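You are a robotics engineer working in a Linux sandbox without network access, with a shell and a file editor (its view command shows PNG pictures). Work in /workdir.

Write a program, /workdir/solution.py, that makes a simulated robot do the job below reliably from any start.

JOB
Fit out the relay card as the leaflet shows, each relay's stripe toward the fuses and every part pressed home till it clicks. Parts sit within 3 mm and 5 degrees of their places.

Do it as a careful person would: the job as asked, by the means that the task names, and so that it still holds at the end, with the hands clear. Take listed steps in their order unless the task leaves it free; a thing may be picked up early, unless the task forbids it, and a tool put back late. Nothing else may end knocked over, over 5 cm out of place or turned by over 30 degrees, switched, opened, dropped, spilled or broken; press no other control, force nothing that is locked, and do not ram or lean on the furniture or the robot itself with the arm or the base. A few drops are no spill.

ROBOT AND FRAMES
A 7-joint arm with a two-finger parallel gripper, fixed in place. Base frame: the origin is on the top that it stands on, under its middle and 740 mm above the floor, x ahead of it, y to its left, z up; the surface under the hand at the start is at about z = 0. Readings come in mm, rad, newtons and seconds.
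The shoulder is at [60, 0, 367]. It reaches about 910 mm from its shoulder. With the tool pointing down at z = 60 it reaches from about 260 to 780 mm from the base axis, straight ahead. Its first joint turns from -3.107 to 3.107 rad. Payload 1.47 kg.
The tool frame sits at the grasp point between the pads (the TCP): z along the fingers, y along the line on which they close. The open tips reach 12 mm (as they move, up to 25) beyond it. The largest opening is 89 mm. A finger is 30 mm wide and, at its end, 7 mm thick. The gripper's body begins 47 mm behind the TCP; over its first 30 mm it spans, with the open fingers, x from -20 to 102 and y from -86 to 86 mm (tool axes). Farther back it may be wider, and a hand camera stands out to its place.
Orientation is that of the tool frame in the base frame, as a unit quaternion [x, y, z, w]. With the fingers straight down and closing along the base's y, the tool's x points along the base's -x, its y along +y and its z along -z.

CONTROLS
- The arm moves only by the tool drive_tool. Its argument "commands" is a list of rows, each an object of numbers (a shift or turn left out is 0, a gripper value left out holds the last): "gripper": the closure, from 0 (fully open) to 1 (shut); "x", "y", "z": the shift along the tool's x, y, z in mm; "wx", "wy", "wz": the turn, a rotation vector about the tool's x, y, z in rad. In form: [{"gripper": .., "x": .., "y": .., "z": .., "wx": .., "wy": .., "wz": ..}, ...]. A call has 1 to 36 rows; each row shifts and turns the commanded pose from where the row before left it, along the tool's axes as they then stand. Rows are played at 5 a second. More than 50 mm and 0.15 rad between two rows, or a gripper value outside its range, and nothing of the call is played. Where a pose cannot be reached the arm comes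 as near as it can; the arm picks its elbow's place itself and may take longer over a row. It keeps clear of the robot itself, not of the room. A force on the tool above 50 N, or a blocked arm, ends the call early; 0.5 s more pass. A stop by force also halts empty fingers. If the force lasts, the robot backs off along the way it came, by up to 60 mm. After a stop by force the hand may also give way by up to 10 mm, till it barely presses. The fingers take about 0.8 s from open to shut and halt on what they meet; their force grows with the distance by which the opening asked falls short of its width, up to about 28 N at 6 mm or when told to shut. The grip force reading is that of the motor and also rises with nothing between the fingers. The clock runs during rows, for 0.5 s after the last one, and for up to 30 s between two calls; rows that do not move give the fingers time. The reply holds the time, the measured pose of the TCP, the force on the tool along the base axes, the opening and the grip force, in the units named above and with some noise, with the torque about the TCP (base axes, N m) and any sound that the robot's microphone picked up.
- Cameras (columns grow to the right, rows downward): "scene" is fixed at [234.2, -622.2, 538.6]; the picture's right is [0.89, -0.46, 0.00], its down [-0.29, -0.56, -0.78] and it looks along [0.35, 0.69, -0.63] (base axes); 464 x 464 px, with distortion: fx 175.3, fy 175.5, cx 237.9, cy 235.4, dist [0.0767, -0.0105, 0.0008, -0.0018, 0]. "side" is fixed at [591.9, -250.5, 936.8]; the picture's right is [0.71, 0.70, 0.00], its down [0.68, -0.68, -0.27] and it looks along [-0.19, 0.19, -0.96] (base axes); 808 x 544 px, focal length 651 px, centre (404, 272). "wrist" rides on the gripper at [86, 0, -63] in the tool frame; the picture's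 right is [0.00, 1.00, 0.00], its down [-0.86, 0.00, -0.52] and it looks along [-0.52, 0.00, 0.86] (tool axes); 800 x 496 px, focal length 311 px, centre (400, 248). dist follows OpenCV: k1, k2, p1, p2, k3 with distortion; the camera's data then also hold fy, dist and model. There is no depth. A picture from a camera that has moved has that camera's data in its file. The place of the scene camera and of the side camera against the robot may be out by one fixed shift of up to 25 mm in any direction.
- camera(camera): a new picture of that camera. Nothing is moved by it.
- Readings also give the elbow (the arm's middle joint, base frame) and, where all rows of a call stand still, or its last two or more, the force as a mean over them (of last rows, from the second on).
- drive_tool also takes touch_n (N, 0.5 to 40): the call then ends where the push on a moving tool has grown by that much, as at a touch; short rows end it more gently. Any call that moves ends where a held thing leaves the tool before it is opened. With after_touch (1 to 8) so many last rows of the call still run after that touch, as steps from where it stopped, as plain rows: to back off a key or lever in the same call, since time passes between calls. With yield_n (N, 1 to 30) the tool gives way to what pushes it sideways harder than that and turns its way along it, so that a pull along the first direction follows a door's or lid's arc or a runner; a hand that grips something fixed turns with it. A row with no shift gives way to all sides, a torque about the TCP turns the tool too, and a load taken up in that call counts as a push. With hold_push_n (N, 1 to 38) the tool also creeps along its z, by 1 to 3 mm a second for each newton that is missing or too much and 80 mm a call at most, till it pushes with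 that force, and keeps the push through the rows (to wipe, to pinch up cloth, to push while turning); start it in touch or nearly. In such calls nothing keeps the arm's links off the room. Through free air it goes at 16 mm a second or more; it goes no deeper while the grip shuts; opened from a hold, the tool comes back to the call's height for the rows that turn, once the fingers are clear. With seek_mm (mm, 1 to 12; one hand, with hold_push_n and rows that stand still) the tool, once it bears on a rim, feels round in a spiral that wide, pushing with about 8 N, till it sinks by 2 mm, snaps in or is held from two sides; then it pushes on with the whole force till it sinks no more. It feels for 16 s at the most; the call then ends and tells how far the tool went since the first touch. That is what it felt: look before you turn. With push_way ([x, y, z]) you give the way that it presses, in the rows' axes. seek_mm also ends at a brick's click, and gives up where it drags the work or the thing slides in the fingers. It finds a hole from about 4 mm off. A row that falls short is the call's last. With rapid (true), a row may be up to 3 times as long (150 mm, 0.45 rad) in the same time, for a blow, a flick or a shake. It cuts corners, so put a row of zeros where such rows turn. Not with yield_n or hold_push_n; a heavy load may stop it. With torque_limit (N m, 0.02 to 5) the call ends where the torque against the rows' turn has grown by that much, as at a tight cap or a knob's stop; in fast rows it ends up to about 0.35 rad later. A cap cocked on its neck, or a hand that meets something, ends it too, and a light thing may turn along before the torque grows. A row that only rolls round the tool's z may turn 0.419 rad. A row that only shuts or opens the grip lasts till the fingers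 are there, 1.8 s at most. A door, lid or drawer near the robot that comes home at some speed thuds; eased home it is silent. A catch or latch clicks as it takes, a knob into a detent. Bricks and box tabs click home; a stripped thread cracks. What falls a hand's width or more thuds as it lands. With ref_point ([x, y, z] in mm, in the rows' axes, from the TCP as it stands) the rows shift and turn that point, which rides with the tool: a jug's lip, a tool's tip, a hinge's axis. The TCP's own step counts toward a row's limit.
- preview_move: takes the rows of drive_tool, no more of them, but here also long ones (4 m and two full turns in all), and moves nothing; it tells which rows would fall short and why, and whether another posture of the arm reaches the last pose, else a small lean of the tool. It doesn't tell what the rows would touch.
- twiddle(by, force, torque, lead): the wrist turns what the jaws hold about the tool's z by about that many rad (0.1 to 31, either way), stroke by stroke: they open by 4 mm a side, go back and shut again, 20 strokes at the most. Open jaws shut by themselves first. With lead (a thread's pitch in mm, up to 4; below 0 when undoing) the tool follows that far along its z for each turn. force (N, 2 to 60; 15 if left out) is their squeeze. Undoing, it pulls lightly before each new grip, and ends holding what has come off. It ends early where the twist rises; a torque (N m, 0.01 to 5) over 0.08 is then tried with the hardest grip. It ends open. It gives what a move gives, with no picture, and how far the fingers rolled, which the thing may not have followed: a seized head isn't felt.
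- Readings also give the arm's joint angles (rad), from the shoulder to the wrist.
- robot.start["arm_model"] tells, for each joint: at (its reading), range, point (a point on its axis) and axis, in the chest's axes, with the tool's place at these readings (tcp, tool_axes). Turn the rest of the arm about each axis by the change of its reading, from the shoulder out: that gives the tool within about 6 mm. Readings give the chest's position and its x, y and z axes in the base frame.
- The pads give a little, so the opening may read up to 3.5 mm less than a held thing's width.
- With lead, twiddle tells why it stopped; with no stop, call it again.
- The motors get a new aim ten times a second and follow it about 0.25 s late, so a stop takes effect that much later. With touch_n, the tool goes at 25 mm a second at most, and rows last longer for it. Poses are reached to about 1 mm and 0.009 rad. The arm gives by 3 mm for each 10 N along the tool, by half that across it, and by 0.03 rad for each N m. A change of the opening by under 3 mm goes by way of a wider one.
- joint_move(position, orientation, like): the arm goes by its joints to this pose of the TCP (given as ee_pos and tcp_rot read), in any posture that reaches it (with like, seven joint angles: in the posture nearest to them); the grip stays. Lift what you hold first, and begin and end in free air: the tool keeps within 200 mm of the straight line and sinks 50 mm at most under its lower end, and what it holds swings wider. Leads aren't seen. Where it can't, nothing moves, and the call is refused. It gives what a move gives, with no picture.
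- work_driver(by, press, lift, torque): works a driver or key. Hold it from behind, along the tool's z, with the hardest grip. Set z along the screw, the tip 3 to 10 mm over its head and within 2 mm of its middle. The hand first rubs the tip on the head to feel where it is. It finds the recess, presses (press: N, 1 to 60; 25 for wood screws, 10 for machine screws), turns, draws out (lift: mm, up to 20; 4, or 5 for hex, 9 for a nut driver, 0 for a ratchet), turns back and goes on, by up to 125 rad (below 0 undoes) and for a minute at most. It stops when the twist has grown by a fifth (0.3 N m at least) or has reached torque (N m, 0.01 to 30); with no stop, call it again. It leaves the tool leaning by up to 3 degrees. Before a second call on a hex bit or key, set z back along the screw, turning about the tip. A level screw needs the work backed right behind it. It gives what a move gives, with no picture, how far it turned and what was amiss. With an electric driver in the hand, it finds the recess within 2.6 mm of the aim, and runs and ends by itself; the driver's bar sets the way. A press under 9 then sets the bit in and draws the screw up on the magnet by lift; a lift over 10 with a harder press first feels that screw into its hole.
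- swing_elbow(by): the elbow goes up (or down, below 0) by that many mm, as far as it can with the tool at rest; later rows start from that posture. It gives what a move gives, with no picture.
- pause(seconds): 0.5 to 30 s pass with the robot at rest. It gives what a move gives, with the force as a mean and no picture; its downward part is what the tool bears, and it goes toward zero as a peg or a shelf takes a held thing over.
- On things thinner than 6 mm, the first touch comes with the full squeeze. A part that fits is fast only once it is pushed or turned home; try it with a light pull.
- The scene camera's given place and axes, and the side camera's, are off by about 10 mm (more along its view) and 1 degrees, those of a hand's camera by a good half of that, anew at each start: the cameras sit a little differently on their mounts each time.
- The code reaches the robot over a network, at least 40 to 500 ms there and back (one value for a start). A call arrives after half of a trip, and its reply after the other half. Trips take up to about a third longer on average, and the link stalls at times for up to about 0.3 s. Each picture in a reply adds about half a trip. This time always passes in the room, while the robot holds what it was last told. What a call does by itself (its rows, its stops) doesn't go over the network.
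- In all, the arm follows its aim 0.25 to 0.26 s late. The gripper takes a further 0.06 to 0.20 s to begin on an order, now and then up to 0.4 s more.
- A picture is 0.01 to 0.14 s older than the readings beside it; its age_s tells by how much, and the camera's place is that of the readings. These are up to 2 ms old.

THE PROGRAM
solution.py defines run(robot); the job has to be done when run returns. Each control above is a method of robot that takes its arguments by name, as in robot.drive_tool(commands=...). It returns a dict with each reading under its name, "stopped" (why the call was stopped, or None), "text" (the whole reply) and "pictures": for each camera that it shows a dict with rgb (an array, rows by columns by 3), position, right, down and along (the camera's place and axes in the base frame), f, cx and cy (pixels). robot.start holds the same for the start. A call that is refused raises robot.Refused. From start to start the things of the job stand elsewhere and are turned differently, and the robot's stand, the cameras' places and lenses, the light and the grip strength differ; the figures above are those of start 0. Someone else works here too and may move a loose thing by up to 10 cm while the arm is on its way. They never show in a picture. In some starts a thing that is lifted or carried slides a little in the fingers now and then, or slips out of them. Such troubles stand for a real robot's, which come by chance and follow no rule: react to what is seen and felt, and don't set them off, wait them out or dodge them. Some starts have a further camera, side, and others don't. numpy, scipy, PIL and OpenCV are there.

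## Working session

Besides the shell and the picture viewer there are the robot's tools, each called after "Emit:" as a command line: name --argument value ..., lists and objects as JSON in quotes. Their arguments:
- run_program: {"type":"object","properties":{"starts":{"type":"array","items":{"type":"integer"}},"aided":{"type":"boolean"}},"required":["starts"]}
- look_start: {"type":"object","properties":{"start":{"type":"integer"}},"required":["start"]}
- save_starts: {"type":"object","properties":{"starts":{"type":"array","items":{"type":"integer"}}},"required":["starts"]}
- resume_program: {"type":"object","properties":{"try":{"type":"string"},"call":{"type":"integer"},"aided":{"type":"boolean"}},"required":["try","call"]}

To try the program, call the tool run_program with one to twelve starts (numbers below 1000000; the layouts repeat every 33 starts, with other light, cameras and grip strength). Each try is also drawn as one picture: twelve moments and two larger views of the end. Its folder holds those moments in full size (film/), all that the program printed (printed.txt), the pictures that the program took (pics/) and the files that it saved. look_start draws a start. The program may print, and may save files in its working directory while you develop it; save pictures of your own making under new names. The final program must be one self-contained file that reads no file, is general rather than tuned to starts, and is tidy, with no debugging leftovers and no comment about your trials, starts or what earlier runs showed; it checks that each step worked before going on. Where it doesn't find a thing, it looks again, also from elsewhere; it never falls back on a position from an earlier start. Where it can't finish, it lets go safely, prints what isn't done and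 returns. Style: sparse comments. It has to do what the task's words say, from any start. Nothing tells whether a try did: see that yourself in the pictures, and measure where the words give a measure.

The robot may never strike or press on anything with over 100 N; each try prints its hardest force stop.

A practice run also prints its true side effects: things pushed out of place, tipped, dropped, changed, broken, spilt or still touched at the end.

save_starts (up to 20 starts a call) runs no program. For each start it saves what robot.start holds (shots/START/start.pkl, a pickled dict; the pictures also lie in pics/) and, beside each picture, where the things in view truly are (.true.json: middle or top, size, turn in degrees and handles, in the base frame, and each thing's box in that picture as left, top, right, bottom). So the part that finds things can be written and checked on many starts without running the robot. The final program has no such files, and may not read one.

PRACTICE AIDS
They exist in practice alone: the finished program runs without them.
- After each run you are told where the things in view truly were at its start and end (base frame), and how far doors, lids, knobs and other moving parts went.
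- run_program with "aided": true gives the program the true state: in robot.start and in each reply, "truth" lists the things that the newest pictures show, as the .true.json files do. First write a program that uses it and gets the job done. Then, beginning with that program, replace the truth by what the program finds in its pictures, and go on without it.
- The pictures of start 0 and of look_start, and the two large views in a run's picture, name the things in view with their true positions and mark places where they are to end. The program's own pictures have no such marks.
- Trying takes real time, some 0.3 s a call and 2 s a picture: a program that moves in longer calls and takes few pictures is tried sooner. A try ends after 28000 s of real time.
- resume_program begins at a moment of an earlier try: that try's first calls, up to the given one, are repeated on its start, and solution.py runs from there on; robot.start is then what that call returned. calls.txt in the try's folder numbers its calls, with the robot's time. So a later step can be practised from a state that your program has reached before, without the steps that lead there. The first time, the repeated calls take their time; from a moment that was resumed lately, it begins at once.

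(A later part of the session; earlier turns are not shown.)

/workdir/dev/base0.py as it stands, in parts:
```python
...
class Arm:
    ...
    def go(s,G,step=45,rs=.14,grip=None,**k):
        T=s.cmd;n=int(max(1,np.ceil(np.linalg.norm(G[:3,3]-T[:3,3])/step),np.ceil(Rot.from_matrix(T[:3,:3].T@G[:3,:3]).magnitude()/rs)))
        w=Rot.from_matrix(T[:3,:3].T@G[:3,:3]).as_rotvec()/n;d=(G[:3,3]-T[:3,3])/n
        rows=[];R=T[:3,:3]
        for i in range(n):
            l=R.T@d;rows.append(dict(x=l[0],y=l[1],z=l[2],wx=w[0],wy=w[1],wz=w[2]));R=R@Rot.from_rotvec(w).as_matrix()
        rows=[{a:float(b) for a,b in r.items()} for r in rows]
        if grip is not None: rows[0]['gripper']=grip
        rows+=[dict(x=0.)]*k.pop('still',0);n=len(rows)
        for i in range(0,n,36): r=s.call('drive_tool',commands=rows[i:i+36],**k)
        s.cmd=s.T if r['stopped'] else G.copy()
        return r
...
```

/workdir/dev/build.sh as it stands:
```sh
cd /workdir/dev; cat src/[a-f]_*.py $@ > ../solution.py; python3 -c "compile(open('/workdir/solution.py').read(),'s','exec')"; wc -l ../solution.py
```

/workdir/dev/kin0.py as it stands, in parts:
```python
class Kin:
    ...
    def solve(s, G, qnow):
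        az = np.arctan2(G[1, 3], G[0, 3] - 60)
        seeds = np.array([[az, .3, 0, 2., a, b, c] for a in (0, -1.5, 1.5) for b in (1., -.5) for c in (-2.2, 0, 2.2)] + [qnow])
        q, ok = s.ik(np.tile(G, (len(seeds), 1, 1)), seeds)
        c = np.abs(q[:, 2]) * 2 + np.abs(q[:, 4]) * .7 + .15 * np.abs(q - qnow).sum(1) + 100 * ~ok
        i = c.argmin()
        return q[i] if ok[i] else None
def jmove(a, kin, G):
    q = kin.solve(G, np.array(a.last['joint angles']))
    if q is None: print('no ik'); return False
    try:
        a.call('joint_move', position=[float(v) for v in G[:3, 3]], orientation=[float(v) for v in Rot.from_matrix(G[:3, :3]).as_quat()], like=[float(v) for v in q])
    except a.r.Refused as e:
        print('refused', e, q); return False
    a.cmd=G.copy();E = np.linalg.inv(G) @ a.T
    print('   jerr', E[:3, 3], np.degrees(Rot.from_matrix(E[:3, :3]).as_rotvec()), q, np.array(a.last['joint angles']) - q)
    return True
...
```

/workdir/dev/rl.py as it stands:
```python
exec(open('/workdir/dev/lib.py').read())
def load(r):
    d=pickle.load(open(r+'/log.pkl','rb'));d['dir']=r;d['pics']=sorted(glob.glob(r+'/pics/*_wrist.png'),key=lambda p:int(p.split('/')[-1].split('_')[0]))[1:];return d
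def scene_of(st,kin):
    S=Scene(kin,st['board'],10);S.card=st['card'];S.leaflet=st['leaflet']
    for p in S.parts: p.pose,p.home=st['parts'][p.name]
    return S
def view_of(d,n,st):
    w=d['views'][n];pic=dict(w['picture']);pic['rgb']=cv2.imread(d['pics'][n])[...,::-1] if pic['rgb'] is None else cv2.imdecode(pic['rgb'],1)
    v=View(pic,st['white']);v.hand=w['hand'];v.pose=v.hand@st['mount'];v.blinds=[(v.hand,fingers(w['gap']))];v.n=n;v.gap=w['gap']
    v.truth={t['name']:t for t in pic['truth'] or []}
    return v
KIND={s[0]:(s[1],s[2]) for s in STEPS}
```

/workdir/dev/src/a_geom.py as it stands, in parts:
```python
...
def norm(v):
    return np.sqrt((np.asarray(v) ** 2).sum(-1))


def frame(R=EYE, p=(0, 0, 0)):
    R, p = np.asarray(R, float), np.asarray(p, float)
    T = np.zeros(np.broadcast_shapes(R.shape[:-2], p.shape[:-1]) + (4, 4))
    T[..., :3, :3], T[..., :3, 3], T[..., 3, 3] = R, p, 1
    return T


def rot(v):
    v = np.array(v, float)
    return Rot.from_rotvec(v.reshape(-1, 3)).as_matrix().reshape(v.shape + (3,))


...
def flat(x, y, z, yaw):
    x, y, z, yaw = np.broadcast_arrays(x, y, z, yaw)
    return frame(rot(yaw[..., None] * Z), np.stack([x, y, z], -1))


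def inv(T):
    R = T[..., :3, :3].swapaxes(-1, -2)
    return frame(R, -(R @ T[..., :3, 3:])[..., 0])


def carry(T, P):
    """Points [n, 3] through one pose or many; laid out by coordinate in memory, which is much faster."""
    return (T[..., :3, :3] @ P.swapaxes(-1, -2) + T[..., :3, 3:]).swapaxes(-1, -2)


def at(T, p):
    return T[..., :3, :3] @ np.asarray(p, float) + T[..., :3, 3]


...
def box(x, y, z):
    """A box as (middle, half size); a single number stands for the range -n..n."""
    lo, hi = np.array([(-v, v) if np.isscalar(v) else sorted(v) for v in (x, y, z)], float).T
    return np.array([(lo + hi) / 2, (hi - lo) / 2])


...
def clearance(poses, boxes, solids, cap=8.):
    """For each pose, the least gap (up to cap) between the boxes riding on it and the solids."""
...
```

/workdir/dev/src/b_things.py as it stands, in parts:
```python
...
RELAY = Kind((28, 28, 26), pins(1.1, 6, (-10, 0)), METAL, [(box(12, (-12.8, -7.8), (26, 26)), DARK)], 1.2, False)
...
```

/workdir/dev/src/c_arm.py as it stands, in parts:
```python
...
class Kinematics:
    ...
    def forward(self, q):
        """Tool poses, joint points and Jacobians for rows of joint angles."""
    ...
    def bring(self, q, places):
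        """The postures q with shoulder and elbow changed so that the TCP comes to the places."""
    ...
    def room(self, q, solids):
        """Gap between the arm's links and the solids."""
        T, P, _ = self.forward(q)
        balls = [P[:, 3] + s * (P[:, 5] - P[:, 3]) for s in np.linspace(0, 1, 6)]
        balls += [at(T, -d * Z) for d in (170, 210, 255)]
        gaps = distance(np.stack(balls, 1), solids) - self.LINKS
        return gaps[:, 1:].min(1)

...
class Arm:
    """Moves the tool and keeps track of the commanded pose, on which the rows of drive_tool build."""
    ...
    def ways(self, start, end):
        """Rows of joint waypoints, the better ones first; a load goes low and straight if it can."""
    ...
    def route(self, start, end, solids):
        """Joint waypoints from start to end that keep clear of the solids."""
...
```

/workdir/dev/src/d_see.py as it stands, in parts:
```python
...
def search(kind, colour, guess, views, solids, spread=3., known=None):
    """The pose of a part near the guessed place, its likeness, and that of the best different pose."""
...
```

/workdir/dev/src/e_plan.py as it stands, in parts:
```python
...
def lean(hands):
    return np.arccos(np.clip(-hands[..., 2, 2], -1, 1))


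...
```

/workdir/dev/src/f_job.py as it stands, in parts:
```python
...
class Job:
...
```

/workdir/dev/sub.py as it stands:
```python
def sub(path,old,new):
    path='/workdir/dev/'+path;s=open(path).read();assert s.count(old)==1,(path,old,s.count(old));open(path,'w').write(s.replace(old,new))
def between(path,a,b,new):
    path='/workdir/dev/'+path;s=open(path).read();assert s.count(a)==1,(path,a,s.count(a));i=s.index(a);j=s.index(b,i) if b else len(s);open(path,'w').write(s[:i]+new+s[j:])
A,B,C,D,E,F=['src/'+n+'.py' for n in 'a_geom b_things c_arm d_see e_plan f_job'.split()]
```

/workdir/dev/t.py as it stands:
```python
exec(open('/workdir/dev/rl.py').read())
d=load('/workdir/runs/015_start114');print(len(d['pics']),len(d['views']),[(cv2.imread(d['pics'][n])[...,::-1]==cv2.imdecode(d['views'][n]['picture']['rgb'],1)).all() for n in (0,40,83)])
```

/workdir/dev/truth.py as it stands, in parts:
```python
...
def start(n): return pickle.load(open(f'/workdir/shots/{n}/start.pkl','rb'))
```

View /workdir/runs/023_start212/film.png

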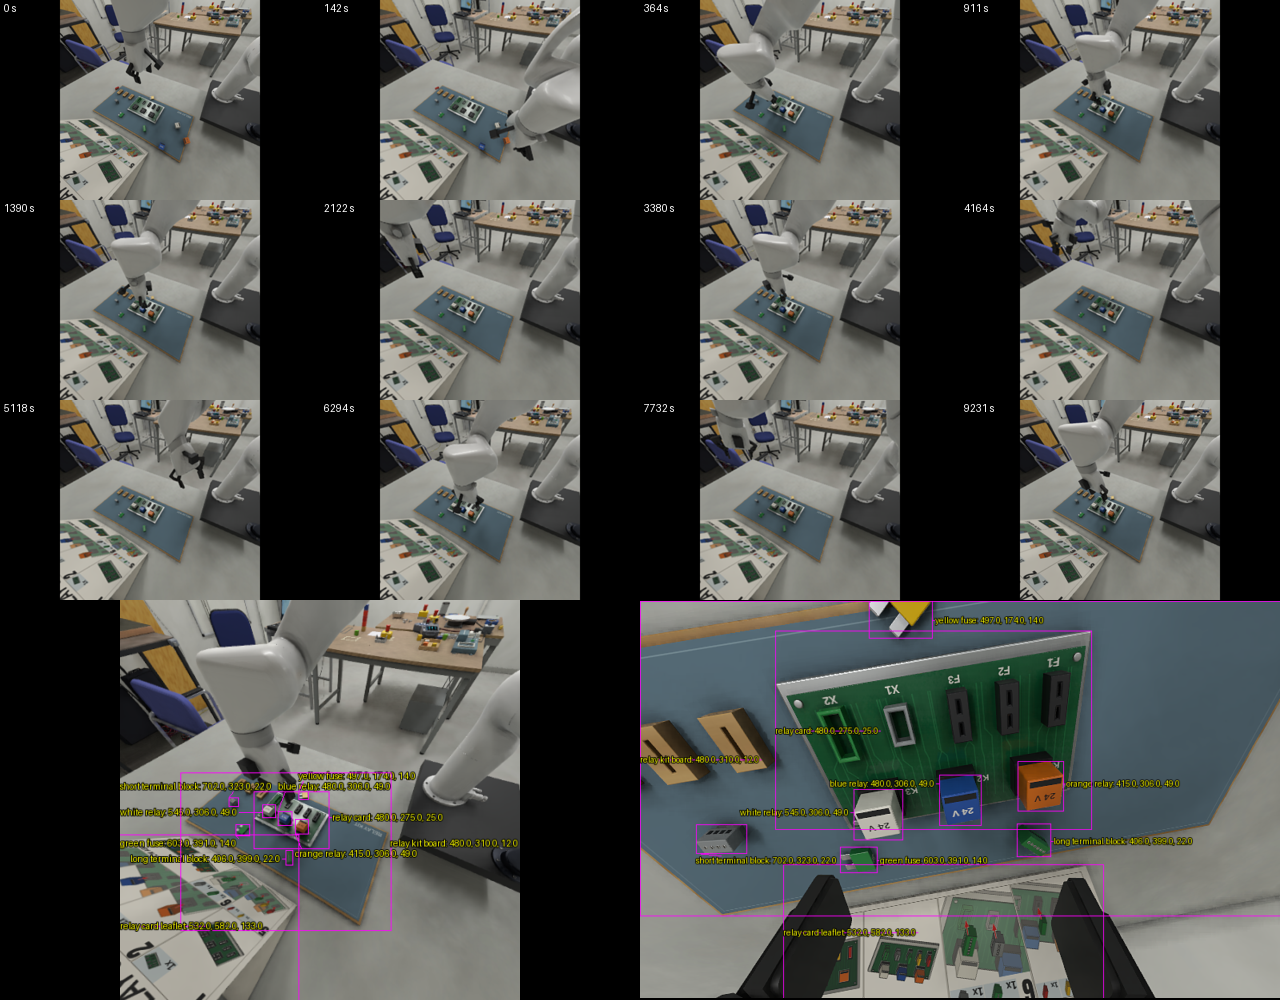

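```bash
cd /workdir
sed -n 175,275p runs/023_start212/calls.txt | sed 's/drive_tool/D/;s/joint_move/J/;s/camera/C/;s/ s / /' | tr '\n' ';'; cat dev/t_drop.py | head -60
```

```text
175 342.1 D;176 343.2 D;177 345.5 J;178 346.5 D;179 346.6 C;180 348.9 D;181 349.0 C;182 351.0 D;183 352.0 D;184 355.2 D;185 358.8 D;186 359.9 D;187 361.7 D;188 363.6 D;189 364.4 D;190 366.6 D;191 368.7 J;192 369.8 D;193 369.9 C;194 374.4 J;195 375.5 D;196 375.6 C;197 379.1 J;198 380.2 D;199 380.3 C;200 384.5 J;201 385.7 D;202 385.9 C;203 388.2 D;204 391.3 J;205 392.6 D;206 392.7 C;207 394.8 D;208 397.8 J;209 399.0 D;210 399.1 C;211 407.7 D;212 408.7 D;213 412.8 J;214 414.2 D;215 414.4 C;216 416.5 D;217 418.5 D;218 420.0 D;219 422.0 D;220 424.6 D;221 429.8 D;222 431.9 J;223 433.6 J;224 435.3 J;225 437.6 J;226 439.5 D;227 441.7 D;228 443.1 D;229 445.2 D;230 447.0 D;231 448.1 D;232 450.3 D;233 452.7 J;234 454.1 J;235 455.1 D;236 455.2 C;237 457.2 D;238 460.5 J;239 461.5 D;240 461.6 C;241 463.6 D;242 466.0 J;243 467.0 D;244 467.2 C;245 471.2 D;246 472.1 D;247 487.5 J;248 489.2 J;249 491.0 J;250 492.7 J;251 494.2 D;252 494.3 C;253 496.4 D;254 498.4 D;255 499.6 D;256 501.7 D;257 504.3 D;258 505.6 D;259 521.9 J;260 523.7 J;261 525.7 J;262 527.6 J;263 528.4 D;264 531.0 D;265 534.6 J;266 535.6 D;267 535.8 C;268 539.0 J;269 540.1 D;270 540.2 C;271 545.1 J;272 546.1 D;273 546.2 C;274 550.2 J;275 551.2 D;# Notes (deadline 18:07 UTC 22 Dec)
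exec(open('/workdir/dev/rl.py').read())
rng=np.random.default_rng(0);out=[]
S=Scene(None,frame(),10)
for i,part in enumerate(S.parts):
    n=14;k=part.kind
    solids=S.ground()+[(S.card,CARD.boxes),(S.board,BOARD.boxes[1:])]+[(p.seat,p.kind.boxes) for p in S.parts[:i]]
    T=frame(Rot.random(n,random_state=i).as_matrix(),part.seat[:3,3]*[1,1,0]+np.c_[rng.normal(size=(n,2))*16,np.full(n,95)])
    for r in range(330):
        s=np.array([1.2,1.2,1.2,.1,.1,.1])*(1 if r<200 else .3)
        st=rng.normal(size=(n,10,6))*s*(rng.random((n,10,6))<.6);st[:,0]=0;st[:,1]=[0,0,-s[2],0,0,0]
        tr=nudged(T[:,None],st);c=clearance(tr.reshape(-1,4,4),k.boxes,solids,.1).reshape(n,10)
        cost=tr[...,2,3]+.15*norm(st[...,:2])+1e3*(c<0)
        T=tr[np.arange(n),cost.argmin(1)]
    out.append(T);print(part.name,T[:,2,3].round())
pickle.dump(out,open('drops.pkl','wb'))
```

View /workdir/shots/14/pics/000_side.png

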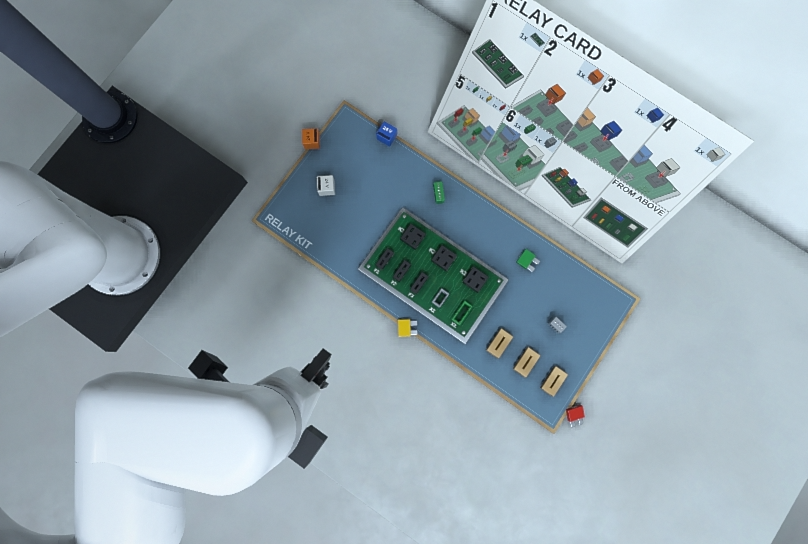

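```bash
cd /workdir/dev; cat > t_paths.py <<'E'
exec(open('rl.py').read())
rows=[]
for r in sorted(sum([glob.glob('../runs/%s_*'%p) for p in sys.argv[1:]],[])):
    try: d=load(r)
    except Exception: continue
    kin=Kinematics(d['start']);L=d['log'];prev=None;cur=None;card=None
    for x in L:
        if x.get('state'): card=x['state']['card'];st=x['state']
        if x['f'] in('insert','set_down','pick'): what=x['f']
        if x['f']=='pick': name=x['args'][1][1]
        if x['f'] in('joint_move','drive_tool'):
            o=x['out']
            if x['f']=='joint_move' and prev and prev['grasp_force']>12 and prev['finger_gap']>4:
                q=np.linspace(prev['joint angles'],o['joint angles'],20);P=carry(inv(card),kin.forward(q)[0][:,:3,3])
                if cur is None: cur=dict(run=r[8:],name=name,what=what,P=[],q0=q[0],t=[],v=[],st=st);rows.append(cur)
                cur['P'].append(P);cur['q1']=q[-1];dt=o['time_s']-prev['time_s'];cur['t'].append(round(dt,1));cur['v'].append(int(norm(np.diff(P,axis=0)).sum()));cur['stop']=bool(o['stopped'])
            else: cur=None
            prev=o
for c in rows:
    P=np.vstack(c['P']);c['h']=P[:,2].max();c['ymin']=P[:,1].min();c['yend']=min(P[0,1],P[-1,1]);c['xmax']=np.abs(P[:,0]).max();c['dq']=np.abs(c['q1']-c['q0'])
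print(len(rows),'legs',sorted(collections.Counter(len(c['P']) for c in rows).items()))
for k in 'h','ymin','yend','xmax': print(k,np.percentile([c[k] for c in rows],[0,1,10,50,90,99,100]).round())
print('leg length',np.percentile(sum([c['v'] for c in rows],[]),[10,50,90,99,100]))
for c in rows:
    if c['h']>220 or c['ymin']<min(-150,c['yend']-30) or c['stop']: print(c['run'],c['name'],c['what'],'h%d ymin%d yend%d'%(c['h'],c['ymin'],c['yend']),c['t'],c['v'],c['dq'].round(1),'SLIP'*c['stop'])
pickle.dump(rows,open('paths.pkl','wb'))
E
python3 t_paths.py 018 019 020 021
```

```text
544 legs [(1, 195), (2, 124), (3, 19), (4, 190), (5, 11), (6, 5)]
h [131. 132. 140. 153. 186. 312. 485.]
ymin [-317. -225. -100.  -30.  104.  142.  158.]
yend [-317. -225.  -96.  -30.  104.  142.  158.]
xmax [  2.  32.  68. 201. 316. 398. 455.]
leg length [ 50.   100.   243.6  450.56 574.  ]
018_start138 long terminal block insert h145 ymin-106 yend-106 [3.5] [66] [0.  0.1 0.2 0.1 0.1 0.  2.3] SLIP
018_start140 red fuse insert h270 ymin-30 yend-30 [2.6, 3.0] [296, 349] [1.2 0.4 0.  0.3 1.3 2.2 0. ] 
018_start140 yellow fuse insert h273 ymin-29 yend-29 [3.3, 3.7] [312, 349] [1.2 0.3 0.  0.4 1.3 2.2 0.1] 
018_start140 green fuse insert h273 ymin-31 yend-31 [2.5, 2.9] [336, 357] [1.3 0.2 0.1 0.6 1.3 2.3 0.1] 
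018_start141 red fuse insert h272 ymin-30 yend-30 [2.1, 2.5] [327, 353] [1.3 0.3 0.  0.5 1.3 2.2 0. ] 
018_start141 yellow fuse insert h312 ymin-29 yend-29 [3.2, 3.0] [437, 372] [1.3 0.2 0.  0.6 1.3 2.3 0.1] 
018_start143 yellow fuse insert h485 ymin-30 yend-30 [3.7, 1.3, 2.0, 2.5] [438, 128, 142, 307] [1.8 0.4 0.1 0.3 1.5 2.2 0.2] 
018_start143 green fuse insert h277 ymin-30 yend-30 [2.7, 2.1] [288, 268] [1.5 0.3 0.  0.7 1.  2.3 0.1] 
018_start144 white relay insert h232 ymin44 yend44 [3.1, 1.3, 1.3, 2.7] [201, 63, 89, 540] [1.4 0.2 0.1 0.4 2.4 2.4 0.5] 
018_start144 red fuse insert h266 ymin-107 yend-30 [2.7, 1.7, 2.1] [316, 414, 430] [1.6 0.5 0.1 0.1 1.7 2.2 0.4] 
018_start144 yellow fuse insert h266 ymin-107 yend-30 [2.5, 1.7, 2.1] [321, 427, 417] [1.7 0.4 0.1 0.1 1.7 2.2 0.4] 
018_start146 white relay insert h330 ymin43 yend43 [3.1, 2.8] [517, 322] [0.3 0.1 0.1 1.1 1.2 2.4 0.7] 
018_start146 yellow fuse insert h383 ymin-175 yend-114 [4.6, 3.3] [456, 494] [1.4 0.7 1.  1.  0.3 2.3 1.6] 
018_start149 yellow fuse set_down h138 ymin-81 yend-81 [4.9] [574] [0.7 0.6 0.2 1.1 0.1 0.5 2.9] SLIP
018_start149 yellow fuse insert h320 ymin-29 yend-29 [3.3, 2.9] [528, 383] [0.  0.2 0.1 0.7 1.8 2.2 0.3] 
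018_start149 green fuse insert h240 ymin-46 yend-30 [3.2, 2.9] [495, 339] [0.1 0.1 0.2 0.9 2.  2.4 0.1] 
018_start155 yellow fuse insert h233 ymin-31 yend-29 [3.6, 3.8] [427, 350] [0.2 0.2 0.  0.5 1.6 2.2 0.4] 
018_start155 green fuse insert h310 ymin-29 yend-29 [3.1, 2.9] [525, 380] [0.2 0.2 0.  0.7 1.5 2.3 0.5] 
018_start162 yellow fuse set_down h234 ymin138 yend138 [2.6, 2.2] [336, 283] [0.6 1.  0.3 1.6 0.4 0.5 2. ] SLIP
018_start162 yellow fuse insert h279 ymin-76 yend-29 [3.7, 2.1, 3.3] [340, 435, 439] [1.7 0.6 0.1 0.2 1.8 2.2 0.5] 
018_start162 yellow fuse set_down h282 ymin-83 yend-29 [5.5, 2.7, 2.7] [451, 437, 345] [1.6 0.6 0.2 0.2 1.7 2.3 0.4] 
018_start162 yellow fuse insert h280 ymin-77 yend-30 [3.0, 2.1, 2.6] [344, 438, 448] [1.7 0.6 0.1 0.2 1.8 2.2 0.5] 
018_start162 short terminal block insert h253 ymin-29 yend-29 [2.8, 1.6, 1.6, 2.4, 1.8] [140, 38, 32, 219, 285] [1.8 0.4 0.1 0.  1.9 2.3 0.5] 
019_start159 red fuse insert h248 ymin-31 yend-31 [6.6, 2.6, 1.6] [256, 146, 184] [1.2 0.7 0.2 0.  1.  2.  0. ] 
020_start139 white relay insert h148 ymin30 yend30 [3.7] [165] [0.3 0.1 0.  0.1 0.  0.  1.8] SLIP
020_start163 green fuse insert h275 ymin-129 yend-125 [15.5, 2.0, 1.8, 1.7] [72, 195, 155, 95] [2.  1.  1.2 0.3 0.8 0.5 1.8] 
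020_start165 red fuse insert h289 ymin-76 yend-30 [9.1, 1.9, 2.2] [349, 429, 470] [1.7 0.7 0.  0.4 1.8 2.1 0.6] 
020_start165 red fuse insert h300 ymin-66 yend-29 [9.5, 2.5, 3.0] [355, 433, 481] [1.7 0.7 0.  0.4 1.8 2.2 0.6] 
020_start167 short terminal block insert h354 ymin-128 yend-128 [17.3, 1.6, 1.6] [324, 197, 110] [1.8 0.9 1.2 0.5 0.7 0.8 1.7] 
020_start174 red fuse insert h290 ymin-282 yend-282 [12.0, 1.2, 1.2, 3.0, 2.7] [118, 80, 96, 165, 77] [0.8 1.3 0.9 0.3 3.1 0.  1.6] 
020_start191 green fuse insert h143 ymin23 yend23 [4.0] [208] [0.4 0.5 0.2 0.6 1.1 0.1 2.1] SLIP
021_start166 red fuse insert h239 ymin-30 yend-30 [1.6, 1.4, 1.5, 1.5] [48, 62, 36, 198] [0.8 0.6 0.  0.2 0.5 1.8 0.3] 
021_start166 red fuse insert h241 ymin-29 yend-29 [1.6, 1.5, 1.4, 1.5] [50, 62, 38, 199] [0.8 0.6 0.  0.2 0.4 1.8 0.3] 
021_start168 orange relay set_down h156 ymin157 yend157 [1.7, 1.9] [79, 79] [0.1 0.1 0.3 0.2 0.2 0.2 1.3] SLIP
021_start168 orange relay insert h162 ymin103 yend103 [2.2] [59] [0.3 0.2 0.2 0.4 0.7 0.3 1. ] SLIP
021_start168 green fuse insert h174 ymin53 yend53 [1.8, 1.4, 1.9] [75, 47, 49] [0.8 0.7 0.2 0.  0.9 1.6 0. ] SLIP
021_start175 blue relay insert h149 ymin118 yend118 [2.7] [69] [0.2 0.  0.  0.  0.  0.  1.4] SLIP
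021_start175 green fuse set_down h141 ymin-111 yend-111 [2.2] [99] [0.3 0.  0.1 0.  0.5 0.  0.8] SLIP
021_start181 blue relay insert h163 ymin105 yend105 [2.1] [107] [0.2 0.3 0.4 0.2 0.  0.  0.2] SLIP
```

```bash
cd /workdir/dev; cat t_carry3.py; cat > t_route.py <<'E'
exec(open('rl.py').read())
rows=pickle.load(open('paths.pkl','rb'))
class R: pass
cache={}
def setup(c):
    if c['run'] not in cache: cache.clear();cache[c['run']]=pickle.load(open('../runs/%s/log.pkl'%c['run'],'rb'))['start']
    r=R();r.start=dict(cache[c['run']]);k=KIND[c['name']][0];r.start['finger_gap']=28
    arm=Arm(r);arm.load=[box(18,15,(5,45))];S=scene_of(c['st'],arm.kin)
    for p in S.parts:
        if p.name==c['name']: p.pose=None
    return arm,S,S.solids()+[(frame(),[box(2000,2000,(-50,62))])]
if __name__=='__main__':
  for c in rows:
    if max(c['t'])>6:
        arm,S,solids=setup(c);print(c['run'],c['name'],c['q0'].round(1),c['q1'].round(1),c['P'][0][0].round(),c['P'][-1][-1].round())
        for way in itertools.islice(arm.ways(c['q0'],c['q1']),6):
            legs=list(zip(way,way[1:]));q=np.vstack([np.linspace(a,b,60//len(legs)) for a,b in legs]);T=arm.kin.forward(q)[0]
            print('   ',len(way),[(i,int(clearance(T,arm.boxes,[s],25.).min()),int(arm.kin.room(q,[s]).min())) for i,s in enumerate(solids) if min(clearance(T,arm.boxes,[s],25.).min(),arm.kin.room(q,[s]).min())<20],len(solids),'lean',lean(T).max().round(1),'h',T[:,2,3].min().round(),T[:,2,3].max().round())
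E
python3 t_route.py
```

```text
exec(open('/workdir/dev/rl.py').read())
cases=pickle.load(open('carry.pkl','rb'));R=[];t0=time.time()
for c in cases:
    class Rb: start=c['start']
    arm=Arm(Rb);kin=arm.kin;arm.now=dict(arm.now,finger_gap=c['gap']);S=scene_of(c['st'],kin)
    for p in S.parts:
        if p.name==c['name']: p.pose=None
    P=carry(c['grip'],corners(KIND[c['name']][0].boxes));arm.load=[box(*zip(P.min(0),P.max(0)))]
    a,b=np.array(c['qs'])[[0,-1]]
    try: qs=np.vstack([a,arm.route(a,b,S.solids()+[(frame(),[box(2000,2000,(-50,62))])])])
    except Trouble: print('none',c['r'],c['n']);continue
    q=np.vstack([np.linspace(a,b,20) for a,b in zip(qs,qs[1:])]);T=kin.forward(q)[0];P=at(T,25*Z);out=distance(P*[1,1,0],[(S.board,[BOARD.boxes[0]])])
    R.append((P[:,2].max(),out.max()-max(out[0],out[-1]),len(qs)-1,len(c['qs'])-1,np.degrees(lean(T).max())))
    if R[-1][0]>210 or R[-1][1]>30: print(c['r'][-3:],c['name'][:8],c['what'][:3],np.round(R[-1]),a.round(1),b.round(1))
print(np.percentile(R,[50,90,99,100],axis=0),np.mean(R,0),time.time()-t0)
019_start159 red fuse [ 0.4  0.7 -0.   2.7  1.3 -1.1  0.3] [-0.7  0.  -0.3  2.7  0.4  0.9  0.3] [-121.  136.  145.] [-61. -31. 142.]
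    5 [(1, 25, -5)] 14 lean 1.1 h 142.0 209.0
    5 [(1, 25, -17)] 14 lean 1.1 h 142.0 436.0
    5 [(1, 25, -63)] 14 lean 1.1 h 142.0 423.0
    5 [(1, 25, -6)] 14 lean 1.2 h 142.0 435.0
    5 [(1, 25, 15)] 14 lean 1.1 h 142.0 174.0
    2 [(0, 7, 119), (5, 3, 145), (6, -13, 120), (7, 19, 130), (13, -45, 65)] 14 lean 1.1 h 65.0 144.0
020_start163 green fuse [-1.6  1.4  1.2  2.4 -0.6  0.6 -1.5] [0.4 0.4 0.  2.1 0.2 1.2 0.3] [  70. -125.  141.] [  7. -29. 149.]
    5 [(13, -34, 100)] 14 lean 1.1 h 78.0 157.0
    5 [(0, 18, 166), (13, -35, 104)] 14 lean 1.1 h 77.0 177.0
    5 [(13, -29, 105)] 14 lean 1.1 h 83.0 217.0
    5 [(1, -17, 10), (13, -39, 59)] 14 lean 1.1 h 66.0 217.0
    5 [(13, -29, 98)] 14 lean 1.1 h 82.0 177.0
    2 [(0, -40, 64), (5, -24, 95), (9, 15, 132), (10, -2, 112), (13, -85, 2)] 14 lean 1.1 h 4.0 149.0
020_start165 red fuse [ 1.5  0.9 -0.1  2.   2.1 -1.1 -0.2] [-0.2  0.2 -0.   2.4  0.3  1.   0.3] [-304.  140.  146.] [-60. -30. 142.]
    5 [(1, 25, -1)] 14 lean 1.1 h 143.0 185.0
    5 [(1, 25, -1)] 14 lean 1.1 h 143.0 373.0
    5 [(1, 25, -2)] 14 lean 1.1 h 143.0 326.0
    5 [(1, 25, 6)] 14 lean 1.1 h 143.0 401.0
    5 [(1, 25, 16)] 14 lean 1.1 h 143.0 176.0
    2 [(3, -53, 74), (6, 9, 167), (13, -13, 68)] 14 lean 1.1 h 99.0 147.0
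020_start165 red fuse [ 1.5  0.9 -0.1  2.   2.2 -1.1 -0.3] [-0.2  0.1 -0.   2.4  0.3  1.   0.3] [-311.  137.  144.] [-61. -30. 150.]
    5 [(1, 25, -1)] 14 lean 1.0 h 144.0 192.0
    5 [(1, 25, 0)] 14 lean 1.0 h 144.0 397.0
    5 [(1, 25, 0)] 14 lean 1.0 h 144.0 338.0
    5 [(1, 25, 7)] 14 lean 1.1 h 144.0 395.0
    5 [(1, 25, 15)] 14 lean 1.0 h 144.0 179.0
    2 [(3, -55, 74), (6, 17, 175), (13, -8, 67)] 14 lean 1.0 h 104.0 151.0
020_start167 short terminal block [-2.2  1.4  1.2  2.3 -0.5  0.5 -1.4] [-0.4  0.5 -0.   1.9  0.2  1.3  0.3] [ 122. -129.  137.] [ 48. -30. 151.]
    5 [(13, -21, 110)] 14 lean 1.0 h 90.0 157.0
    5 [(11, 18, 172), (13, -22, 114)] 14 lean 1.0 h 90.0 177.0
    5 [(13, -12, 114)] 14 lean 1.0 h 98.0 217.0
    5 [(1, 25, -63), (11, 16, 172), (13, -20, 114)] 14 lean 1.0 h 92.0 453.0
    5 [(13, -17, 106)] 14 lean 1.0 h 93.0 177.0
    2 [(0, -53, 66), (5, -21, 94), (11, 13, 116), (13, -86, 4)] 14 lean 1.0 h -10.0 150.0
020_start174 red fuse [-0.1  1.3 -1.2  2.5  0.8  0.3  1.1] [-0.9 -0.  -0.3  2.8 -2.3  0.3 -0.5] [  -8. -282.  147.] [-108.  -30.  140.]
    5 [(13, -15, 127)] 14 lean 0.9 h 97.0 156.0
    5 [(0, 11, 122), (1, 25, 6), (13, -50, 69)] 14 lean 0.9 h 58.0 210.0
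    5 [(1, 25, 19), (13, -11, 127)] 14 lean 0.9 h 100.0 216.0
    5 [(0, -7, 119), (1, 16, -48), (13, -59, 66)] 14 lean 1.3 h 50.0 500.0
    5 [(13, -6, 127)] 14 lean 0.9 h 105.0 176.0
    2 [(0, -18, 100), (5, -9, 82), (13, -79, 47)] 14 lean 0.9 h 32.0 148.0
021_start181 green fuse [0.4 0.4 0.  2.2 0.3 1.2 0.3] [ 0.3  0.7 -0.   1.6  0.5  1.3 -2.5] [ 14. -30. 140.] [175.  41. 152.]
    2 [] 14 lean 0.7 h 140.0 152.0
    5 [] 14 lean 0.7 h 140.0 159.0
    5 [] 14 lean 0.7 h 140.0 179.0
    5 [] 14 lean 0.7 h 140.0 219.0
    5 [] 14 lean 0.7 h 140.0 219.0
    5 [] 14 lean 0.7 h 140.0 179.0
021_start181 green fuse [0.3 0.6 0.  1.9 0.3 1.6 0.3] [ 0.3  0.7  0.   1.6  0.5  1.3 -2.5] [ 19. -29. 163.] [175.  40. 152.]
    2 [] 14 lean 1.0 h 149.0 163.0
    5 [] 14 lean 1.0 h 152.0 170.0
    5 [] 14 lean 1.0 h 152.0 190.0
    5 [] 14 lean 1.0 h 152.0 230.0
    5 [] 14 lean 1.0 h 152.0 230.0
    5 [] 14 lean 1.0 h 152.0 190.0
```

```bash
cd /workdir/dev; cat > x_stop.py <<'E'


_fit = Job.fit
def fit(self, part):
    if part.name == 'yellow fuse': raise RuntimeError('DEV STOP')
    if part.kind is RELAY: return True
    return _fit(self, part)
Job.fit = fit
E
sh build.sh x_debug.py x_stop.py
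```

```text
1746 ../solution.py
```

Emit:
run_program --starts '[212,47]' --aided true

```text
start 212: the program ran to its end; ended at 238 s after 152 calls; force stops 0; side effects: none; picture: runs/024_start212/film.png
truly, at the start (base frame, mm): orange relay middle [165.0, 348.0, 27.0], turned 128.0 degrees; blue relay middle [270.0, 433.0, 27.0], turned 4.0 degrees; white relay middle [238.0, 294.0, 27.0], turned -51.0 degrees; red fuse middle [814.0, 215.0, 9.0], turned 180.0 degrees; yellow fuse middle [497.0, 174.0, 14.0], turned 106.0 degrees; green fuse middle [603.0, 391.0, 14.0], turned 156.0 degrees; short terminal block middle [702.0, 323.0, 22.0], turned 81.0 degrees; long terminal block middle [406.0, 399.0, 22.0], turned -138.0 degrees; relay card middle [480.0, 275.0, 25.0], turned 0.0 degrees; relay kit board middle [480.0, 310.0, 12.0], turned 0.0 degrees; relay card leaflet middle [532.0, 582.0, 133.0], turned 0.0 degrees
truly, at the end (base frame, mm): orange relay middle [165.0, 348.0, 27.0], turned 128.0 degrees; blue relay middle [270.0, 433.0, 27.0], turned 4.0 degrees; white relay middle [238.0, 294.0, 27.0], turned -51.0 degrees; red fuse middle [398.0, 246.0, 46.0], turned 0.0 degrees; yellow fuse middle [497.0, 174.0, 14.0], turned 106.0 degrees; green fuse middle [603.0, 391.0, 14.0], turned 156.0 degrees; short terminal block middle [702.0, 323.0, 22.0], turned 81.0 degrees; long terminal block middle [406.0, 399.0, 22.0], turned -138.0 degrees; relay card middle [480.0, 275.0, 25.0], turned 0.0 degrees; relay kit board middle [480.0, 310.0, 12.0], turned 0.0 degrees; relay card leaflet middle [532.0, 582.0, 133.0], turned 0.0 degrees
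red fuse: it has slipped out of the fingers
Traceback (most recent call last):
  File "solution.py", line 1733, in run
    _run(Spy(robot))
    ~~~~^^^^^^^^^^^^
  File "solution.py", line 1641, in run
    job.work()
    ~~~~~~~~^^
  File "solution.py", line 1629, in work
    if not self.fit(part):
           ~~~~~~~~^^^^^^
  File "solution.py", line 1743, in fit
    if part.name == 'yellow fuse': raise RuntimeError('DEV STOP')
                                   ^^^^^^^^^^^^^^^^^^^^^^^^^^^^^^
RuntimeError: DEV STOP

calls 152 views 29 real 97 cpu 18 MB 276

start 47: the program ran to its end; ended at 214 s after 127 calls; force stops 0; side effects: none; picture: runs/024_start47/film.png
truly, at the start (base frame, mm): orange relay middle [165.0, 348.0, 27.0], turned 128.0 degrees; blue relay middle [270.0, 433.0, 27.0], turned 4.0 degrees; white relay middle [238.0, 294.0, 27.0], turned -51.0 degrees; red fuse middle [814.0, 215.0, 9.0], turned 180.0 degrees; yellow fuse middle [497.0, 174.0, 14.0], turned 106.0 degrees; green fuse middle [603.0, 391.0, 14.0], turned 156.0 degrees; short terminal block middle [702.0, 323.0, 22.0], turned 81.0 degrees; long terminal block middle [406.0, 399.0, 22.0], turned -138.0 degrees; relay card middle [480.0, 275.0, 25.0], turned 0.0 degrees; relay kit board middle [480.0, 310.0, 12.0], turned 0.0 degrees
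truly, at the end (base frame, mm): orange relay middle [165.0, 348.0, 27.0], turned 128.0 degrees; blue relay middle [270.0, 433.0, 27.0], turned 4.0 degrees; white relay middle [238.0, 294.0, 27.0], turned -51.0 degrees; red fuse middle [398.0, 246.0, 46.0], turned 0.0 degrees; yellow fuse middle [497.0, 174.0, 14.0], turned 106.0 degrees; green fuse middle [603.0, 391.0, 14.0], turned 156.0 degrees; short terminal block middle [702.0, 323.0, 22.0], turned 81.0 degrees; long terminal block middle [406.0, 399.0, 22.0], turned -138.0 degrees; relay card middle [480.0, 275.0, 25.0], turned 0.0 degrees; relay kit board middle [480.0, 310.0, 12.0], turned 0.0 degrees; relay card leaflet middle [532.0, 582.0, 133.0], turned 0.0 degrees
Traceback (most recent call last):
  File "solution.py", line 1733, in run
    _run(Spy(robot))
    ~~~~^^^^^^^^^^^^
  File "solution.py", line 1641, in run
    job.work()
    ~~~~~~~~^^
  File "solution.py", line 1629, in work
    if not self.fit(part):
           ~~~~~~~~^^^^^^
  File "solution.py", line 1743, in fit
    if part.name == 'yellow fuse': raise RuntimeError('DEV STOP')
                                   ^^^^^^^^^^^^^^^^^^^^^^^^^^^^^^
RuntimeError: DEV STOP

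calls 127 views 25 real 85 cpu 16 MB 276
```

```bash
cd /workdir/dev; sh build.sh; cp paths.pkl paths_old.pkl; sed "s/^    if c\['h'\]>220 or .*: print/    print/" t_paths.py > /tmp/t.py; python3 /tmp/t.py 024; python3 t_route.py; grep -h "pick\|^ *insert" ../runs/024_*/trace.txt | cut -c1-150
```

```text
1647 ../solution.py
4 legs [(3, 1), (4, 3)]
h [156. 156. 157. 162. 166. 166. 166.]
ymin [-59. -59. -59. -44. -30. -30. -30.]
yend [-59. -59. -59. -44. -30. -30. -30.]
xmax [244. 245. 261. 315. 331. 331. 331.]
leg length [ 65. 165. 167. 167. 167.]
024_start212 red fuse set_down h165 ymin-58 yend-58 [1.6, 1.3, 1.3, 1.4] [167, 165, 166, 166] [1.4 0.5 0.1 0.9 0.3 0.6 1.8] 
024_start212 red fuse insert h155 ymin-30 yend-30 [1.9, 1.9, 1.8] [65, 65, 65] [0.8 0.5 0.  0.6 0.8 1.  2.8] 
024_start47 red fuse set_down h165 ymin-59 yend-59 [2.2, 1.5, 1.5, 1.5] [167, 165, 167, 167] [1.4 0.5 0.1 0.9 0.2 0.7 1.8] 
024_start47 red fuse insert h158 ymin-30 yend-30 [2.0, 1.9, 2.0, 1.9] [69, 70, 70, 71] [0.8 0.7 0.  1.1 1.4 1.2 3.4] 
  pick  red fuse Plan c9.5 w38 g52 tilt52 at[-14.    0.1  22.5] way[-0. -0.  1.]
  pick  red fuse Plan c6.0 w29 g43 tilt37 at[-8.   0.  28.9] way[-0. -0.  1.]
  insert  red fuse
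  pick  red fuse Plan c5.4 w29 g43 tilt30 at[-12.   0.  24.] way[0. 0. 1.]
  insert  red fuse
  pick  red fuse Plan c8.6 w38 g52 tilt51 at[-14.    0.   22.4] way[0. 0. 1.]
  pick  red fuse Plan c5.7 w29 g43 tilt37 at[-8.   0.  28.2] way[0. 0. 1.]
  insert  red fuse
```

```bash
cd /workdir/dev; cp paths_old.pkl paths.pkl; cat > t_route2.py <<'E'
__name__='x';exec(open('t_route.py').read())
rng=np.random.default_rng(0)
if not os.path.exists('pairs.pkl'):
    pairs=[]
    for c in rows[::9]:
        arm,S,solids=setup(c);n=60
        def hands(P): return S.card@flat(*P.T,rng.random(n)*6.283)@frame(rot((np.pi+rng.uniform(-1.05,1.05,n))[:,None]*Y))
        A=hands(rng.uniform([-330,-110,145],[330,160,145],(n,3)));B=hands(rng.uniform([-80,-30,145],[80,30,145],(n,3)))
        (qa,ea),(qb,eb)=arm.kin.solve(A,solids),arm.kin.solve(B,solids)
        ok=np.isfinite(ea+eb)&(clearance(A,arm.boxes,solids,25.)>5)&(clearance(B,arm.boxes,solids,25.)>5)&(eb<2)
        i=np.flatnonzero(ok);i=np.r_[i[:1],i[(ea[i]>1.5)&(ea[i]<5)][:2]]
        pairs+=[dict(c,q0=qa[k],q1=qb[k],e=ea[k]) for k in i]
    pairs+=[dict(c,e=9) for c in rows if c['h']>230]
    pickle.dump(pairs,open('pairs.pkl','wb'))
out=[];t0=time.time()
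for c in pickle.load(open('pairs.pkl','rb')):
    arm,S,solids=setup(c);t=time.time()
    try: qs=np.vstack([c['q0'],arm.route(c['q0'],c['q1'],solids)])
    except Trouble: print('none',c['q0'].round(1),c['q1'].round(1));continue
    q=np.vstack([np.linspace(a,b,20) for a,b in zip(qs,qs[1:])]);T=arm.kin.forward(q)[0];P=carry(inv(S.card),T[:,:3,3])
    out.append((P[:,2].max(),min(P[0,1],P[-1,1],-100)-P[:,1].min(),len(qs)-1,np.degrees(lean(T).max()),time.time()-t,c['e']))
    if '-v' in sys.argv and (out[-1][0]>250 or out[-1][1]>60): print(np.round(out[-1]),c['q0'].round(1),c['q1'].round(1))
out=np.array(out);print(len(out),'h, out, legs, lean, t\n',np.percentile(out[:,:5],[50,75,90,97,100],axis=0),'high',(out[:,0]>250).sum(),'wide',(out[:,1]>60).sum(),time.time()-t0)
E
timeout 570 python3 t_route2.py
```

```text
211 h, out, legs, lean, t
 [[155.   -74.41   4.    47.02   0.02]
 [157.71 -48.82   4.    57.12   0.04]
 [179.32 -14.53   4.    60.03   0.09]
 [281.72   0.     4.    60.65   1.96]
 [479.7   61.86   5.    77.93   4.24]] high 12 wide 1 31.99141216278076
```

```bash
cd /workdir/dev; cat > /tmp/e.py <<'E'
exec(open('/workdir/dev/sub.py').read())
between(C,'    def bring(','    def room(','''    def bring(self, q, places):
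        """The postures q, changed mostly at shoulder and elbow so that the TCP comes to the places."""
        for _ in range(10):
            T, _, J = self.forward(q)
            ease = np.where((q > self.low) & (q < self.high), [1, 1, .4, 1, .25, .25, 0], .05)
            step = np.linalg.pinv(J[:, :3] * ease[:, None], .02) @ (places - T[:, :3, 3])[..., None] / 300
            q = np.clip(q + (ease * step[..., 0]).clip(-.3, .3), self.low, self.high)
        return q

''')
between(C,'    def ways(','    def route(','''    def ways(self, start, end):
        """Rows of joint waypoints, the better ones first; a load goes low and straight if it can."""
        rng, steps, bulge = np.random.default_rng(0), np.linspace(start, end, 5), np.array([[.7], [1], [.7]])
        places = self.kin.forward(steps)[0][:, :3, 3]
        line = np.linspace(places[0], places[-1], 5)
        if not self.load or norm(places - line).max() < 60:
            yield [start, end]
        for lift, inward in (10, 0), (30, .15), (30, -.2), (60, 0):
            aims = line[1:-1] * [1 - inward, 1 - inward, 1] + lift * Z
            yield [start, *self.kin.bring(steps[1:-1], aims), end]
        offsets = sorted(rng.normal(size=(400, 7)) * [.75, 1.25, .5, 1, 1, 1, 1.25] * rng.random((400, 1)), key=norm)
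        for offset in offsets[::2] if self.load else ():
            aims = line[1:-1] + bulge * rng.uniform([-90, -90, 20], [90, 90, 80])
            yield [start, *self.kin.bring(steps[1:-1] + bulge * offset / 2, aims), end]
        yield [start, end]
        for offset in offsets:
            yield [start, np.clip(steps[2] + offset, self.kin.low, self.kin.high), end]

''')
E
python3 /tmp/e.py; python3 lint.py; awk 'length>120' src/*.py; timeout 570 python3 t_route2.py -v
```

```text
unused run
211 h, out, legs, lean, t
 [[155.   -74.54   4.    47.02   0.02]
 [157.71 -55.52   4.    57.18   0.04]
 [175.48 -15.26   4.    60.03   0.06]
 [182.04   0.     4.    60.63   0.39]
 [226.41   4.33   5.    68.6    3.25]] high 0 wide 0 21.080339670181274
```

```bash
cd /workdir/dev; cat > t_slips.py <<'E'
exec(open('rl.py').read())
spent=[]
for r in sorted(sum([glob.glob('../runs/%s_*'%p) for p in sys.argv[1:]],[])):
    try: d=load(r)
    except Exception: continue
    L=d['log'];now=0;last=None
    for i,x in enumerate(L):
        if x.get('state'): card=x['state']['card']
        if x['f']=='pick': name=x['args'][1][1]
        if x['f']=='attempt' and x['args'][1][1]!=(last or [0])[0]:
            if last: spent.append((int(now-last[1]),r[8:],last[0]))
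            last=x['args'][1][1],now
        if x['f'] in('joint_move','drive_tool'):
            now=x['out']['time_s']
            if 'left the tool' in (x['out']['stopped'] or ''):
                tr=[t for w in d['views'] if w['call']>x['n'] for t in w['picture'].get('truth') or [] if t['name']==name]
                p=at(inv(card),x['out']['ee_pos'])
                if tr: e=at(inv(card),tr[0]['centre']);print(r[8:],name[:8],x['f'][:5],p.round(),e.round(),int(norm((e-p)[:2])))
print(sorted(spent)[::-1][:8])
E
python3 t_slips.py 015 016 017 018 019 020 021 024
```

```text
016_start102 yellow f drive [-33. -29. 109.] [-23. -25.  42.] 10
016_start102 long ter drive [135.   5.  98.] [134.   4.  22.] 1
016_start103 short te drive [ 36. -29.  92.] [ 34. -23.  48.] 6
016_start2 short te joint [100.  32. 155.] [161. 149.  17.] 132
017_start103 long ter drive [ 78. -30. 148.] [130.  -1.  20.] 59
018_start138 yellow f drive [378.  -8.  77.] [371.  -7.   5.] 7
018_start138 yellow f joint [379.  -8. 133.] [373. -10.   5.] 6
018_start138 yellow f drive [392.  -7.  75.] [346. -11.   5.] 46
018_start138 long ter joint [ 76. -42. 146.] [  52. -170.    8.] 129
018_start140 yellow f drive [-104.  124.   71.] [-81. 124.  14.] 23
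018_start144 white re drive [-199.   70.  108.] [-192.   37.   23.] 34
018_start149 yellow f joint [-288.  127.  133.] [-192.  153.   14.] 99
018_start149 green fu joint [-284.  112.  146.] [-301.  145.   14.] 36
018_start162 blue rel drive [ -2.  30. 153.] [-2. 26. 59.] 3
018_start162 yellow f joint [-209.  194.  168.] [-279.  200.    5.] 70
020_start139 orange r joint [-151.  139.  146.] [-152.  141.   27.] 2
020_start139 blue rel joint [-388.   93.  147.] [-356.  116.   14.] 39
020_start139 white re joint [ 65.  30. 147.] [ 85. 194.  20.] 165
020_start139 white re joint [-105.  -42.  147.] [-154.  -75.   23.] 59
020_start165 white re drive [  77. -212.   84.] [  55. -221.   18.] 23
020_start165 white re drive [-276.  129.   72.] [-295.  149.   23.] 27
020_start165 green fu joint [ -9.  65. 168.] [-40. 175.  14.] 114
020_start165 short te drive [185.  27. 160.] [183.  27.  22.] 1
020_start180 red fuse joint [-224.  146.  147.] [-188.  140.   14.] 35
020_start191 green fu joint [ 50.  23. 132.] [ 98. 120.  14.] 108
020_start191 green fu drive [-176.  104.  144.] [-150.  104.   14.] 26
021_start168 orange r joint [-32. 157. 157.] [-128.  166.   23.] 95
021_start168 orange r joint [ 66. 104. 163.] [ 51. 191.  19.] 88
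021_start168 green fu joint [ 65.  54. 173.] [ -1. 124.  14.] 96
021_start168 green fu drive [ 19. -18. 112.] [  3. -51.  42.] 37
021_start168 long ter drive [ 78. -30.  91.] [ 77. -26.  48.] 3
021_start171 yellow f drive [-149.  124.  132.] [-142.  126.   14.] 8
021_start171 short te joint [ 71. 122. 148.] [ 73. 123.  22.] 2
021_start175 blue rel joint [-65. 119. 149.] [-101.  157.   27.] 52
021_start175 green fu joint [-55. -28. 136.] [-60. -79.  18.] 51
021_start181 orange r drive [ 89. 113.  89.] [ 92. 112.  27.] 3
021_start181 orange r joint [103. 108. 151.] [135. 133.  23.] 40
021_start181 blue rel joint [-304.  106.  164.] [-385.  137.   18.] 87
021_start181 blue rel drive [-304.  106.  163.] [-385.  137.   18.] 87
021_start181 green fu drive [186.  35.  44.] [158.  51.  14.] 32
024_start212 red fuse joint [-299.  159.  147.] [-277.  125.   14.] 40
[(1888, '021_start175', 'short terminal block'), (1781, '021_start168', 'green fuse'), (946, '016_start106', 'green fuse'), (830, '016_start103', 'short terminal block'), (797, '020_start174', 'white relay'), (796, '021_start166', 'short terminal block'), (703, '018_start162', 'short terminal block'), (608, '016_start106', 'white relay')]
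```

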